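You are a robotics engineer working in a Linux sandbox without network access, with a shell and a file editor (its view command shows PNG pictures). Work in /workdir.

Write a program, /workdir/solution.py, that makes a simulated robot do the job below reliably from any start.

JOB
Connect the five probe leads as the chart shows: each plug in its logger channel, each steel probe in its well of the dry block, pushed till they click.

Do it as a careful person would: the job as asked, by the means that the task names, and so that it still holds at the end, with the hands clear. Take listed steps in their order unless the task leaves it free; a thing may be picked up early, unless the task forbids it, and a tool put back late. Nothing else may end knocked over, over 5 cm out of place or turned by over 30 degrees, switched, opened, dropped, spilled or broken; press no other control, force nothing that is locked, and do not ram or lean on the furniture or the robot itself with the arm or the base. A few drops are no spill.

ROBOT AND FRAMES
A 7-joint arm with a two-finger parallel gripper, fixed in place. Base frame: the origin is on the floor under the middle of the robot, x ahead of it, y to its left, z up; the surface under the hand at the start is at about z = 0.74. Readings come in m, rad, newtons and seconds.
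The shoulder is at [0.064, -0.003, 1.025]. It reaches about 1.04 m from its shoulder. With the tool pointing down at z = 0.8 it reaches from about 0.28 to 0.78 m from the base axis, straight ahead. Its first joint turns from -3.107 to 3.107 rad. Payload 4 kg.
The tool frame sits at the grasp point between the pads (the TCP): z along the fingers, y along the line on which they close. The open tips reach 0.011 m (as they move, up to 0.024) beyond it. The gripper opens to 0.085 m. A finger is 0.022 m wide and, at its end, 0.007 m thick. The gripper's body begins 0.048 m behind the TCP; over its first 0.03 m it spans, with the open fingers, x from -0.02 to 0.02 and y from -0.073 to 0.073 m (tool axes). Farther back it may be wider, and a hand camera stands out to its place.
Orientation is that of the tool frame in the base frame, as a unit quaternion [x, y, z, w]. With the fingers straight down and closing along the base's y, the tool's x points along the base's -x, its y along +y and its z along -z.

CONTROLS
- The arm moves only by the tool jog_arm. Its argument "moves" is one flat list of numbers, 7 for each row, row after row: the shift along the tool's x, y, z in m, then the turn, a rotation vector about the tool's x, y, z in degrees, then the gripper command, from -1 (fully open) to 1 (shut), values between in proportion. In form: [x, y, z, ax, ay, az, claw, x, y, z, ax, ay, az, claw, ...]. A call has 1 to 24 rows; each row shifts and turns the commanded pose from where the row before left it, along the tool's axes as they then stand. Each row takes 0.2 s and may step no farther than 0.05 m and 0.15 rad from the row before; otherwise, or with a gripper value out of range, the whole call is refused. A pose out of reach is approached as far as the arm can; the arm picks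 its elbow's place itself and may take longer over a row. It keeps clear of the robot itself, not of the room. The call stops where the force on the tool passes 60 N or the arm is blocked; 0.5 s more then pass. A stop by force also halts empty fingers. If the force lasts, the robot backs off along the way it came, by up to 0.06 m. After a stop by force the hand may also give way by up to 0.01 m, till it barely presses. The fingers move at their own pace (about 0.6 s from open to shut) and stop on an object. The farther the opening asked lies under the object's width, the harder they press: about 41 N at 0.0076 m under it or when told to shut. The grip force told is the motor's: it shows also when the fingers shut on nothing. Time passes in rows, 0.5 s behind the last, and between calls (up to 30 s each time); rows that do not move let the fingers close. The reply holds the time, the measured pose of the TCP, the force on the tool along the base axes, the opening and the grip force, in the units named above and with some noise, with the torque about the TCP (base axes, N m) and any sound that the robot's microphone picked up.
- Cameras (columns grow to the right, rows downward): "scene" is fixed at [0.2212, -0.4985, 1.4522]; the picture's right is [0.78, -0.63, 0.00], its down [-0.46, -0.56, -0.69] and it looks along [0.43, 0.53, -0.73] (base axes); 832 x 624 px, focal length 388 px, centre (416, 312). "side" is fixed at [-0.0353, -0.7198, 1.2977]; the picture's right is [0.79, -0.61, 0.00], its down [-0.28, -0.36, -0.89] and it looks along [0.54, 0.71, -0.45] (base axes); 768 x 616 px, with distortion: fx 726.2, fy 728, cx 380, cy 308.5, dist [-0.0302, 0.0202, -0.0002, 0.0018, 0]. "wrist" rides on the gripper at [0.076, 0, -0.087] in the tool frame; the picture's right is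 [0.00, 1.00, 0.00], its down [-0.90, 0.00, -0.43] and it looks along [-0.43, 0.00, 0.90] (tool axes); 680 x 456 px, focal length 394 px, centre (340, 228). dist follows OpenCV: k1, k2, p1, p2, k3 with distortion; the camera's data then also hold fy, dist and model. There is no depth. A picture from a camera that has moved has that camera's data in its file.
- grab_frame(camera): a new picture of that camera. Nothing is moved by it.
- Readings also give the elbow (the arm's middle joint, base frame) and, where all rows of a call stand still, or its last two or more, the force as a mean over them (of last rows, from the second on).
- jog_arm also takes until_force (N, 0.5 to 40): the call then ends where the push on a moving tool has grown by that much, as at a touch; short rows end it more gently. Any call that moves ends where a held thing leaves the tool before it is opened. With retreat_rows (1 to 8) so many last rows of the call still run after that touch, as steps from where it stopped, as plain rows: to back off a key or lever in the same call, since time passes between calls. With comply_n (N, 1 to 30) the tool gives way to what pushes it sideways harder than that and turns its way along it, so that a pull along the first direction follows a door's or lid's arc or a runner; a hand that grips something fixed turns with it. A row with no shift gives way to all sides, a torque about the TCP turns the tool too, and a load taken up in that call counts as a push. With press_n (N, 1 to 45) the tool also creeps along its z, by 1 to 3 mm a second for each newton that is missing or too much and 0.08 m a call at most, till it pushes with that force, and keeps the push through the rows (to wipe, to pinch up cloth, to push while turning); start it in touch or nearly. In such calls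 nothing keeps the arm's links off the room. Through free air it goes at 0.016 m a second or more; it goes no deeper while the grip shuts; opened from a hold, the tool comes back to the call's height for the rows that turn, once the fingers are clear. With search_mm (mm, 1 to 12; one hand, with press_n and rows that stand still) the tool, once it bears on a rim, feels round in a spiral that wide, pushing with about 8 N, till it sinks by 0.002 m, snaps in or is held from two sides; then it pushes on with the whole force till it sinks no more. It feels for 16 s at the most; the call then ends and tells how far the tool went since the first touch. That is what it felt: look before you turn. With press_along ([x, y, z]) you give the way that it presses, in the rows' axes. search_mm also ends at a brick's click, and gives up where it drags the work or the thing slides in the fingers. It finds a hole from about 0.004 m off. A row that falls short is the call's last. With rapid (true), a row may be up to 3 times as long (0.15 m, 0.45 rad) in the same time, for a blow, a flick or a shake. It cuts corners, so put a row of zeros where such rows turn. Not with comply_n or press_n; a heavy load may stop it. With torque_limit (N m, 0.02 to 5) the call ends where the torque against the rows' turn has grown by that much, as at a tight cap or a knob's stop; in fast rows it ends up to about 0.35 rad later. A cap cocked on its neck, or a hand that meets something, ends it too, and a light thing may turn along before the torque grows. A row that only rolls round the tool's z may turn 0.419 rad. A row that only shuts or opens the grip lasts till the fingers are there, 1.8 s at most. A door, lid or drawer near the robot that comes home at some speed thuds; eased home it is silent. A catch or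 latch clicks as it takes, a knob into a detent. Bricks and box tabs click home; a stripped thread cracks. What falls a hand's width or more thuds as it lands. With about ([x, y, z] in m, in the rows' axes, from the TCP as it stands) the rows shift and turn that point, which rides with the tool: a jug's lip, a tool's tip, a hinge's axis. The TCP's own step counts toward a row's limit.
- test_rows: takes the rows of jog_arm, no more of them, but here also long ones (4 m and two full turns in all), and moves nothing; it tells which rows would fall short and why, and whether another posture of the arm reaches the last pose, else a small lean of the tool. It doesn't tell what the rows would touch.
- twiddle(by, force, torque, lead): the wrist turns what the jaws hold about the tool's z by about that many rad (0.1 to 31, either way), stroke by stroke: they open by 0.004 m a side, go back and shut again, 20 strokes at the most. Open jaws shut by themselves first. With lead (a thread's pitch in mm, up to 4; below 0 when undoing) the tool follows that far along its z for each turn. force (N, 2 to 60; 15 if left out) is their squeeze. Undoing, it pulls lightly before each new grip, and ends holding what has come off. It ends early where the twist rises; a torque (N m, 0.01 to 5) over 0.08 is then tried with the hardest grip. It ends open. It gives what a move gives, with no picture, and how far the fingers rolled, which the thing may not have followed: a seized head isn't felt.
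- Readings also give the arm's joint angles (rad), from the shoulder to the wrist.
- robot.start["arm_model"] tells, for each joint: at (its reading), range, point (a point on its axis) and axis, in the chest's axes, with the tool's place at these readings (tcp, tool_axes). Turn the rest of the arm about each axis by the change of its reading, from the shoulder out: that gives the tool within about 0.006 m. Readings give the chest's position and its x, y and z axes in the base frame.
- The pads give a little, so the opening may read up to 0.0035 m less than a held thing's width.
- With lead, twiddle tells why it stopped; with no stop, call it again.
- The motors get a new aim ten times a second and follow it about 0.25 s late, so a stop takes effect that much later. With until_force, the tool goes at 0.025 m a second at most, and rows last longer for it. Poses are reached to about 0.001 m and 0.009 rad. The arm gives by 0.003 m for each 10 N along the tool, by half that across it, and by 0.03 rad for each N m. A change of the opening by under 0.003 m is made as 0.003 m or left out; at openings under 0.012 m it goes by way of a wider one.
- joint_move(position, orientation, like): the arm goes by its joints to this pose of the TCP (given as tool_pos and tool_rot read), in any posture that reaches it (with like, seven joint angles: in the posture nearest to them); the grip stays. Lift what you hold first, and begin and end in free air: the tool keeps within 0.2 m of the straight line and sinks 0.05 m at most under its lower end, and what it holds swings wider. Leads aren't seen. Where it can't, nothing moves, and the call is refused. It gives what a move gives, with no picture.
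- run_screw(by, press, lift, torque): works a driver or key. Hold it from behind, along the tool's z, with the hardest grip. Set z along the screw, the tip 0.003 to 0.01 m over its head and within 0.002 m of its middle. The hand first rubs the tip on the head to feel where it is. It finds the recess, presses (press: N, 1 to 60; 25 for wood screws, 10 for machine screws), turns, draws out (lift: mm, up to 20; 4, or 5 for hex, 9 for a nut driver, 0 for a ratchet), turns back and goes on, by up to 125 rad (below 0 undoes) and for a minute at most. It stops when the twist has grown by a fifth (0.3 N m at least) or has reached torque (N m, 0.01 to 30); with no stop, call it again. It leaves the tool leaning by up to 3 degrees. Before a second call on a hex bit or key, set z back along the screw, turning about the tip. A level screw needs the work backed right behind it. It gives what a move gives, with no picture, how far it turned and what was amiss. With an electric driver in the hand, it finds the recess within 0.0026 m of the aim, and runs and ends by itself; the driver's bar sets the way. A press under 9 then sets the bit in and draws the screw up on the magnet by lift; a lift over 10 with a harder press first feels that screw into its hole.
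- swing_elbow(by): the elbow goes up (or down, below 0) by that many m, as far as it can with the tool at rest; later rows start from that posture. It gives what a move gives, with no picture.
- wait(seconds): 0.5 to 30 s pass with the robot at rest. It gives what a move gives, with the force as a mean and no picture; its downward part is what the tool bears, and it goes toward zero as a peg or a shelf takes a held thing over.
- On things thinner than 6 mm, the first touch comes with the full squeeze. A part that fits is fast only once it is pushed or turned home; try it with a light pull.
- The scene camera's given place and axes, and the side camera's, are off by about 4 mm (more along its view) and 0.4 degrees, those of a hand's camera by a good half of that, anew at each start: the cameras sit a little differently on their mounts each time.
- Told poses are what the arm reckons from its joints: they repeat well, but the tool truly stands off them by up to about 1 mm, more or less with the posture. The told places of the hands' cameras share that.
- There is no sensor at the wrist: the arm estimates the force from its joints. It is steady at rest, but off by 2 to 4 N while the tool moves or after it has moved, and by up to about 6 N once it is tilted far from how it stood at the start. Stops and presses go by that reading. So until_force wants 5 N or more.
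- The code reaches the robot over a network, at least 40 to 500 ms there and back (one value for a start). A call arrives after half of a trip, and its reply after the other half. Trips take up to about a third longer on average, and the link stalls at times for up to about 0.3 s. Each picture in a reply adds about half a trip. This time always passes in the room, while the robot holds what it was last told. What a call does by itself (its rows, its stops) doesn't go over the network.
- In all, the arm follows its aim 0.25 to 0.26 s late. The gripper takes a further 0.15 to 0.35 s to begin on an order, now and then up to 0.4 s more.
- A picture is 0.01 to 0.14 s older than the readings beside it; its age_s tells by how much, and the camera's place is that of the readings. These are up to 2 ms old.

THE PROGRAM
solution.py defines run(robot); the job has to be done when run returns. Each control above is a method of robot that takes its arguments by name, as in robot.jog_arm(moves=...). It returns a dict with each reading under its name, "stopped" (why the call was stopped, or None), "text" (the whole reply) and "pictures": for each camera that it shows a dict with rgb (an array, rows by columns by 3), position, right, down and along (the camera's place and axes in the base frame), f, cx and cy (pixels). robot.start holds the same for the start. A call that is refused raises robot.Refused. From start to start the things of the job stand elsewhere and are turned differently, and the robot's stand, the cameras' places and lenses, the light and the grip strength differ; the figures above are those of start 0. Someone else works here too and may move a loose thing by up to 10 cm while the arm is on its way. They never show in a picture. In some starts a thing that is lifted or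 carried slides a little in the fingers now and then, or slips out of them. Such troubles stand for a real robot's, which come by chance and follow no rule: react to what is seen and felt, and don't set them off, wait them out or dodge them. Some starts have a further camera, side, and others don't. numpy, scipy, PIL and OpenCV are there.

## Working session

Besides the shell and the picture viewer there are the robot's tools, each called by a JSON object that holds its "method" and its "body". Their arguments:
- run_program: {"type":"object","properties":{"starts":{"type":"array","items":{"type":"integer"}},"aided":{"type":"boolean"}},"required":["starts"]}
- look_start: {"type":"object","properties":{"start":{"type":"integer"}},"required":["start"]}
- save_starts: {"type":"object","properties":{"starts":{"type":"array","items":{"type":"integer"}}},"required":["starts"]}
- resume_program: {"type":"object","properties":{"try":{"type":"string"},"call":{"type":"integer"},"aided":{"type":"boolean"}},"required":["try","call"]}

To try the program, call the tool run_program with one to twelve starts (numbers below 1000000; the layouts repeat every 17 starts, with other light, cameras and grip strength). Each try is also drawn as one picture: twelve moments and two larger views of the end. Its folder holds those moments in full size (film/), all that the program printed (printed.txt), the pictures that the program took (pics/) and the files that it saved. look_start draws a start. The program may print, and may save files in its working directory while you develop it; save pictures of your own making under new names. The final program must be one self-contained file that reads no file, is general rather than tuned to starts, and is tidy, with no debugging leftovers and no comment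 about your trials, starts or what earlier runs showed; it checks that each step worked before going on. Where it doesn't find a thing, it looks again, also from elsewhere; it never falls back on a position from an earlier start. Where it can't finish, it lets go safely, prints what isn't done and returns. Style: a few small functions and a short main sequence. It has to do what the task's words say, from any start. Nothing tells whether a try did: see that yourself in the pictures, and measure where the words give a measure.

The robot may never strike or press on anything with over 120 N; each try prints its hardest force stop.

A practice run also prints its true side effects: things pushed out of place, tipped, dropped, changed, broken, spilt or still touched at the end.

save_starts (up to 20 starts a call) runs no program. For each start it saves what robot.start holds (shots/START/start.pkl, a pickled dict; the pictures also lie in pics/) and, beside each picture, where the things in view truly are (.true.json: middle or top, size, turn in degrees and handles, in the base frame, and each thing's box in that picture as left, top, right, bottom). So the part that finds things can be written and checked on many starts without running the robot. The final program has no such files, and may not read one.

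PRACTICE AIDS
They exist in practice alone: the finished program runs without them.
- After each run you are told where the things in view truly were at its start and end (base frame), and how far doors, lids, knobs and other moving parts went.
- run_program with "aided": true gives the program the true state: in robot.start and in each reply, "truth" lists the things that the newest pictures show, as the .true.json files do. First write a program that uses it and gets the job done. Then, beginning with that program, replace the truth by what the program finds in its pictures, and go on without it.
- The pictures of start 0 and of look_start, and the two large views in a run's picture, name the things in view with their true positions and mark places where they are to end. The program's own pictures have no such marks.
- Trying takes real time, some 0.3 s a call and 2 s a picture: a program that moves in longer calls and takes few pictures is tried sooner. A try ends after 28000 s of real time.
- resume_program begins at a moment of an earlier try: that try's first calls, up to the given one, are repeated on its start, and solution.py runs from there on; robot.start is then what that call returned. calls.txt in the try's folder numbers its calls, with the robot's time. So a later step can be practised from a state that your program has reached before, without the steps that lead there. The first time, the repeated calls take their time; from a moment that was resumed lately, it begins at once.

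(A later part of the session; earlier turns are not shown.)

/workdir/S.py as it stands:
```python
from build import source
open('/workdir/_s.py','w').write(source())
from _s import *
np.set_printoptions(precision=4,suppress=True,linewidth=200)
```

```bash
cd /workdir && cat xlib.py x2.py x3.py pv.py t_end.py t_top.py data.py mont.py; ls runs shots shots/0 v
```

```text
np.set_printoptions(precision=4,suppress=True,linewidth=200)
import pickle
STD=('time','tool_pos','tool_rot','wrist_force','moment','opening','finger_force','joint angles','elbow',"joints allow a turn about the tool's z of",'chest position','chest axes')
def show(arm,tag):
    l=arm.reading
    print(tag,l['time'],l['tool_pos'],'F',l['wrist_force'],'M',l['moment'],'op',l['opening'],[x for x in l['text'].split('\n') if x.split(':')[0] not in STD])
TT={}
def snap(arm,cam='scene'):
    r=arm.robot.grab_frame(camera=cam)
    for t in r.get('truth',[]): TT[t['name']]=t
    return r['pictures'][cam]
def tend(name):
    t=TT[name]; yaw=np.radians(t['yaw']-90); c=np.array(t['centre'])
    return c+heading(yaw)*(0.015 if 'plug' in name else 0.0),yaw
def xboxes(arm):
    robot=arm.robot; lens=Lens(np.zeros(6),np.ones(3))
    arm.go(arm.pose.at_height(1.12))
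    A0=0.6;P=Pose(arm.polar(0.33,A0,1.12),A0-0.3)
    arm.reading=robot.joint_move(position=P.place.tolist(),orientation=Rotation.from_matrix(P.axes).as_quat().tolist(),like=[A0,0.1,0,1.7,0,1.3,2.8])
    V=[]
    for A in (0.6,-0.1):
        arm.go(Pose(arm.polar(0.33,A,1.12),A-0.3),swing=True); V.append(View(arm.picture(),lens,arm.reading['opening']))
    lens.table_colour=table_colour(V); snap(arm); F=[]; boxes=[]
    p=find_teal_patch(V); near=p-0.05*unit(p*[1,1,0]); yaw=arm.azimuth(p)
    for k in ('probe','plug'):
        p=at_height(near-heading(yaw)*0.06,0.98); arm.go(Pose(p,min(yaw,arm.azimuth(p)-0.15),0.1),swing=True); F.append(View(arm.picture(),lens,arm.reading['opening']))
        b=find_socket_row(F[-1:],k,near,0.1); boxes.insert(0,b); yaw=b.yaw
        p=at_height(b.middle-heading(yaw)*0.05,0.89); arm.go(Pose(p,min(yaw,arm.azimuth(p)-0.15),0.1),swing=True); F.append(View(arm.picture(),lens,arm.reading['opening']))
        near=b.middle+0.22*left_of(yaw)
    for reach in (0.006,0.003):
        boxes,lens=adjust(boxes,[sightings(F+V,x,reach) for x in boxes],lens)
        for v in F+V: v.use(lens)
    print(boxes,lens)
    return boxes,lens
def xpick(arm,name,tilt=0.1):
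    snap(arm); front,yaw=tend(name); print(name,TT[name])
    yaw=nearest_turn(yaw,arm.azimuth(front)-np.pi)
    G=Pose(front-heading(yaw)*0.018,yaw,tilt); G=G.shifted(-G.axes[:,2]*0.0195)
    arm.claw=1-2*0.026/0.085
    arm.go(arm.pose.at_height(0.95)); arm.go(G.at_height(0.95),swing=True); arm.go(G.shifted(UP*0.02)); arm.go(G,step=0.007); arm.open_to(0); show(arm,'grip')
    P=arm.pose
    return (front-P.place)@P.axes
def seat_pose(arm,box,i,front,tilt,gap,branch):
    P=Pose(np.zeros(3),box.yaw,tilt); P.place=box.socket(i)-heading(box.yaw)*gap-P.axes@front
    P.yaw=nearest_turn(P.yaw,arm.azimuth(P.place)+(0 if branch>0 else -2*np.pi)); return P
def settle(arm,P,n=3):
    for _ in range(n):
        e=arm.pose.place-P.place
        if np.abs(e).max()<0.0004: break
        arm.go(P)
    return (arm.pose.place-P.place)*1000
def brief(arm,S,tag):
    l=arm.reading; A=np.array([heading(S.yaw),left_of(S.yaw),UP]); P=arm.pose
    print(tag,l['time'],'d',(A@(P.place-S.place)*1000).round(1),'ang',np.degrees([P.yaw-S.yaw,P.tilt-S.tilt,P.roll-S.roll]).round(1),'F',(A@arm.force).round(1),'M',(A@l['moment']).round(2),[x[:70] for x in l['text'].split('\n') if x.split(':')[0] not in STD+('mean force',)])
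def run(robot):
    arm=Arm(robot); arm.claw=1
    box=Box('probe',np.array([ 0.4322, -0.1763,  0.782 ]),-0.0779); front=np.array([-0.0179,-0.0003,0.0215])
    S=seat_pose(arm,box,0,front,0.1,0.0,1); h=heading(S.yaw); L=left_of(S.yaw)
    P=S.shifted(-h*0.046); arm.go(P,step=0.005); print(settle(arm,P)); brief(arm,S,'0'); arm.picture()
    arm.go(S.shifted(-h*0.036),step=0.003); brief(arm,S,'0')
    for i in range(24):
        arm.jog([[*(h@arm.pose.axes*0.002),0,0,0,1]]+[[0,0,0,0,0,0,1]]*2); brief(arm,S,i)
        if i in (8,12): arm.picture()
        if 'snap' in arm.reading['text'] or -arm.force@h>30: break
    arm.picture(); snap(arm); print(TT['yellow probe'],TT.get('dry block'))
def run(robot):
    arm=Arm(robot); boxes,lens=xboxes(arm)
    mid=(boxes[0].middle+boxes[1].middle)/2; yaw=(boxes[0].yaw+boxes[1].yaw)/2; a=arm.azimuth(mid)
    for d,s,z,t in ((0.0,0,1.15,0.5),(0.03,0.1,1.1,0.5),(0.03,-0.1,1.1,0.5),(0.0,0,1.05,0.7)):
        p=at_height(mid+heading(yaw)*d+left_of(yaw)*s,z)
        arm.go(Pose(p,min(yaw,arm.azimuth(p)-0.3),t),swing=True); arm.picture(); print(arm.reading['stopped'],arm.reading['joint angles'])
    for r,z,t in ((0.33,1.1,0.0),(0.55,1.12,0.0)):
      for da in (-0.8,-0.4,0.4,0.8)[::1 if r<0.4 else -1]:
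        arm.go(Pose(arm.polar(r,a+da,z),a+da-0.4,t),swing=True); arm.picture(); print(arm.reading['stopped'],arm.reading['joint angles'])
    pickle.dump((boxes[0].__dict__,boxes[1].__dict__,lens.__dict__),open('st.pkl','wb'))
from S import *
import json,glob,pickle
def pic(f):
    j=json.load(open(f.replace('.png','.json'))); j={k:(np.array(v) if isinstance(v,list) else v) for k,v in j.items()}
    j['rgb']=cv2.imread(f)[...,::-1]; return j
def wrist(D): return sorted(glob.glob(D+'/pics/*wrist.png'))
def tri(obs):
    A=np.zeros((3,3));b=np.zeros(3)
    for v,uv in obs:
        r=unit(v.ray(uv)); M=np.eye(3)-np.outer(r,r); A+=M; b+=M@v.place
    return np.linalg.solve(A,b)
from t_top import *
import time
rows=[];fp=[];miss=0;tot=0;t0=time.time();pins={}
for i in range(17):
    V,tags,T,B=views(i)
    for k,(v,tag) in enumerate(zip(V,tags)):
        if tag=='fing': continue
        for c in COLOURS:
            E=find_ends(v,c,v.clear_of([b.corners() for b in B])); used=set()
            for kind in('plug','probe'):
                if c+' '+kind not in T: continue
                m,y=tend(T,c+' '+kind); uv=v.project(m)
                hit=[j for j,e in enumerate(E) if flat_distance(e.middle,m)<0.012]
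                if hit:
                    e=E[hit[0]]; used.add(hit[0]); d=e.middle-m
                    rows.append((i,k,COLOURS.index(c),kind=='probe',d@heading(y)*1000,d@left_of(y)*1000,np.degrees(nearest_turn(e.yaw,y)-y),e.quality,e.long_pin,v.pixels_per_metre(m)))
                    if abs(rows[-1][6])>12 or np.linalg.norm(d)>0.005: print('BAD',i,k,c,kind,uv.round(),np.round(rows[-1][4:],2))
                elif v.contains(v.project(m+np.outer([-0.04,0.02],heading(y))),8).all() and uv[1]<260 and np.linalg.norm(m-v.place)<0.7 and min(b.distance(np.linspace(m,v.place,50)).min() for b in B)>0.005: print('miss',i,k,tag,c,kind,uv.round(),round(np.linalg.norm(m-v.place),2))
            for j,e in enumerate(E):
                if j not in used: print('FP',i,k,c,e.middle.round(3),v.project(e.middle).round(),round(e.quality),'box',round(min(b.distance(np.linspace(e.middle,v.place,50)).min() for b in B),3))
R=np.array(rows,float); np.save('v/R.npy',R); print(len(R),time.time()-t0)
for name,m in (('far',R[:,9]<1200),('near',R[:,9]>=1200)):
    r=R[m]; print(name,len(r),r[:,4:7].mean(0),r[:,4:7].std(0),np.abs(r[:,4:7]).max(0),'q',np.percentile(r[:,7],[1,10,50]))
    for p in(0,1): print('  pin',p,np.percentile(r[r[:,3]==p,8],[0,2,10,50,90,98,100]))
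from S import *
from data import *
from mont import mont
import sys
C=pickle.load(open('cal.pkl','rb'))
def views(i):
    d=data(i); lens=Lens(C[i][0],C[i][1]); return [View(x['pic'],lens,x['last']['opening']) for x in d['out']],[x['tag'] for x in d['out']],d['T'],[Box(*b) for b in C[i][2]]
if __name__=='__main__':
  ims=[]
  for i in map(int,sys.argv[1:]):
    V,tags,T,B=views(i)
    b=B[1]; yaw=(B[0].yaw+B[1].yaw)/2; mid=(B[0].middle+B[1].middle)/2
    pts=grid(at_height(mid+heading(yaw)*0.05,0.745),-left_of(yaw),-heading(yaw),0.62,0.33,0.0015)
    best=np.zeros(pts.shape[:2]); im=np.zeros(pts.shape,np.float32)
    for v in V[:4]:
        uv=v.project(pts); w=v.contains(uv)*(uv[...,1]<330)/(np.linalg.norm(pts-v.place,axis=2))
        m=w>best; best[m]=w[m]; im[m]=v.warp(v.rgb,pts)[m]
    im=np.ascontiguousarray(im[...,::-1].astype(np.uint8))
    def px(p): 
        o=p-pts[0,0]; return int(o@-left_of(yaw)/0.0015),int(o@-heading(yaw)/0.0015)
    for x in B:
        c=x.corners()[[0,2,6,4]]; cv2.polylines(im,[np.array([px(p) for p in c])],True,(255,0,255),1)
    for r in (0.3,0.72): cv2.circle(im,px(np.array([0.06,0,0.745])),int(r/0.0015),(0,255,255),1)
    cv2.putText(im,str(i),(5,25),0,0.9,(0,0,255),2)
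    ims.append(im)
  mont(ims,'v/top.png',2)
import pickle,glob,numpy as np
def data(i): return pickle.load(open(glob.glob(f'/workdir/runs/00[89]_start{i}/data.pkl')[0],'rb'))
def hd(y): return np.array([np.cos(y),np.sin(y),0])
def tend(T,name):
    t=T[name]; yaw=np.radians(t['yaw']-90); c=np.array(t['centre'])
    return c+hd(yaw)*(0.0 if 'plug' in name else -0.015),yaw  # barrel centre
def tbox(T,name):
    t=T[name]; yaw=np.radians(t['yaw']+90); c=np.array(t['centre'])-0.05*hd(yaw); c[2]=0.782; return c,yaw
import sys,cv2,numpy as np
def mont(fs,out,cols=2,scale=1):
    ims=[cv2.imread(f) if isinstance(f,str) else f for f in fs]
    h=max(i.shape[0] for i in ims);w=max(i.shape[1] for i in ims)
    ims=[cv2.copyMakeBorder(i,0,h-i.shape[0],0,w-i.shape[1],0) for i in ims]
    while len(ims)%cols: ims.append(ims[0]*0)
    m=np.vstack([np.hstack(ims[i:i+cols]) for i in range(0,len(ims),cols)])
    if scale!=1: m=cv2.resize(m,None,fx=scale,fy=scale,interpolation=cv2.INTER_AREA if scale<1 else cv2.INTER_CUBIC)
    cv2.imwrite(out,m)
if __name__=='__main__': mont(sys.argv[4:],sys.argv[1],int(sys.argv[2]),float(sys.argv[3]))
runs:
002_start0
003_start15
004_start0
005_start0
006_start0
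007_start0
008_start1
008_start2
008_start3
008_start4
008_start5
008_start6
009_start0
009_start10
009_start11
009_start12
009_start13
009_start14
009_start15
009_start16
009_start7
009_start8
009_start9
010_start4
011_start4
012_start4
013_start4
014_start4
015_start28

shots:
0
1
10
11
12
13
14
15
16
2
3
4
5
6
7
8
9

shots/0:
pics
start.pkl

v:
R.npy
a.png
b.png
o.txt
sc0.png
sc1.png
sc2.png
sc3.png
sc4.png
top.png
top2.png
wr0.png
wr1.png
wr2.png
wr3.png
wr4.png
```

View /workdir/start0/pics/000_scene.png

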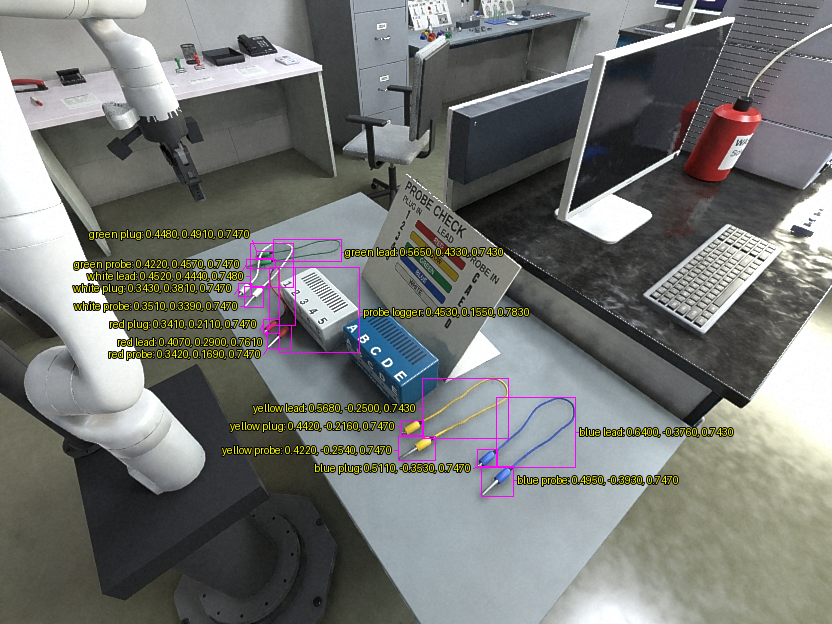

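```bash
cd /workdir && python3 t_top.py 0 2 3 6 7 8 && cp v/top.png v/topA.png && python3 t_top.py 9 11 13 14 15 16 && cp v/top.png v/topB.png
```

```text
(no output)
```

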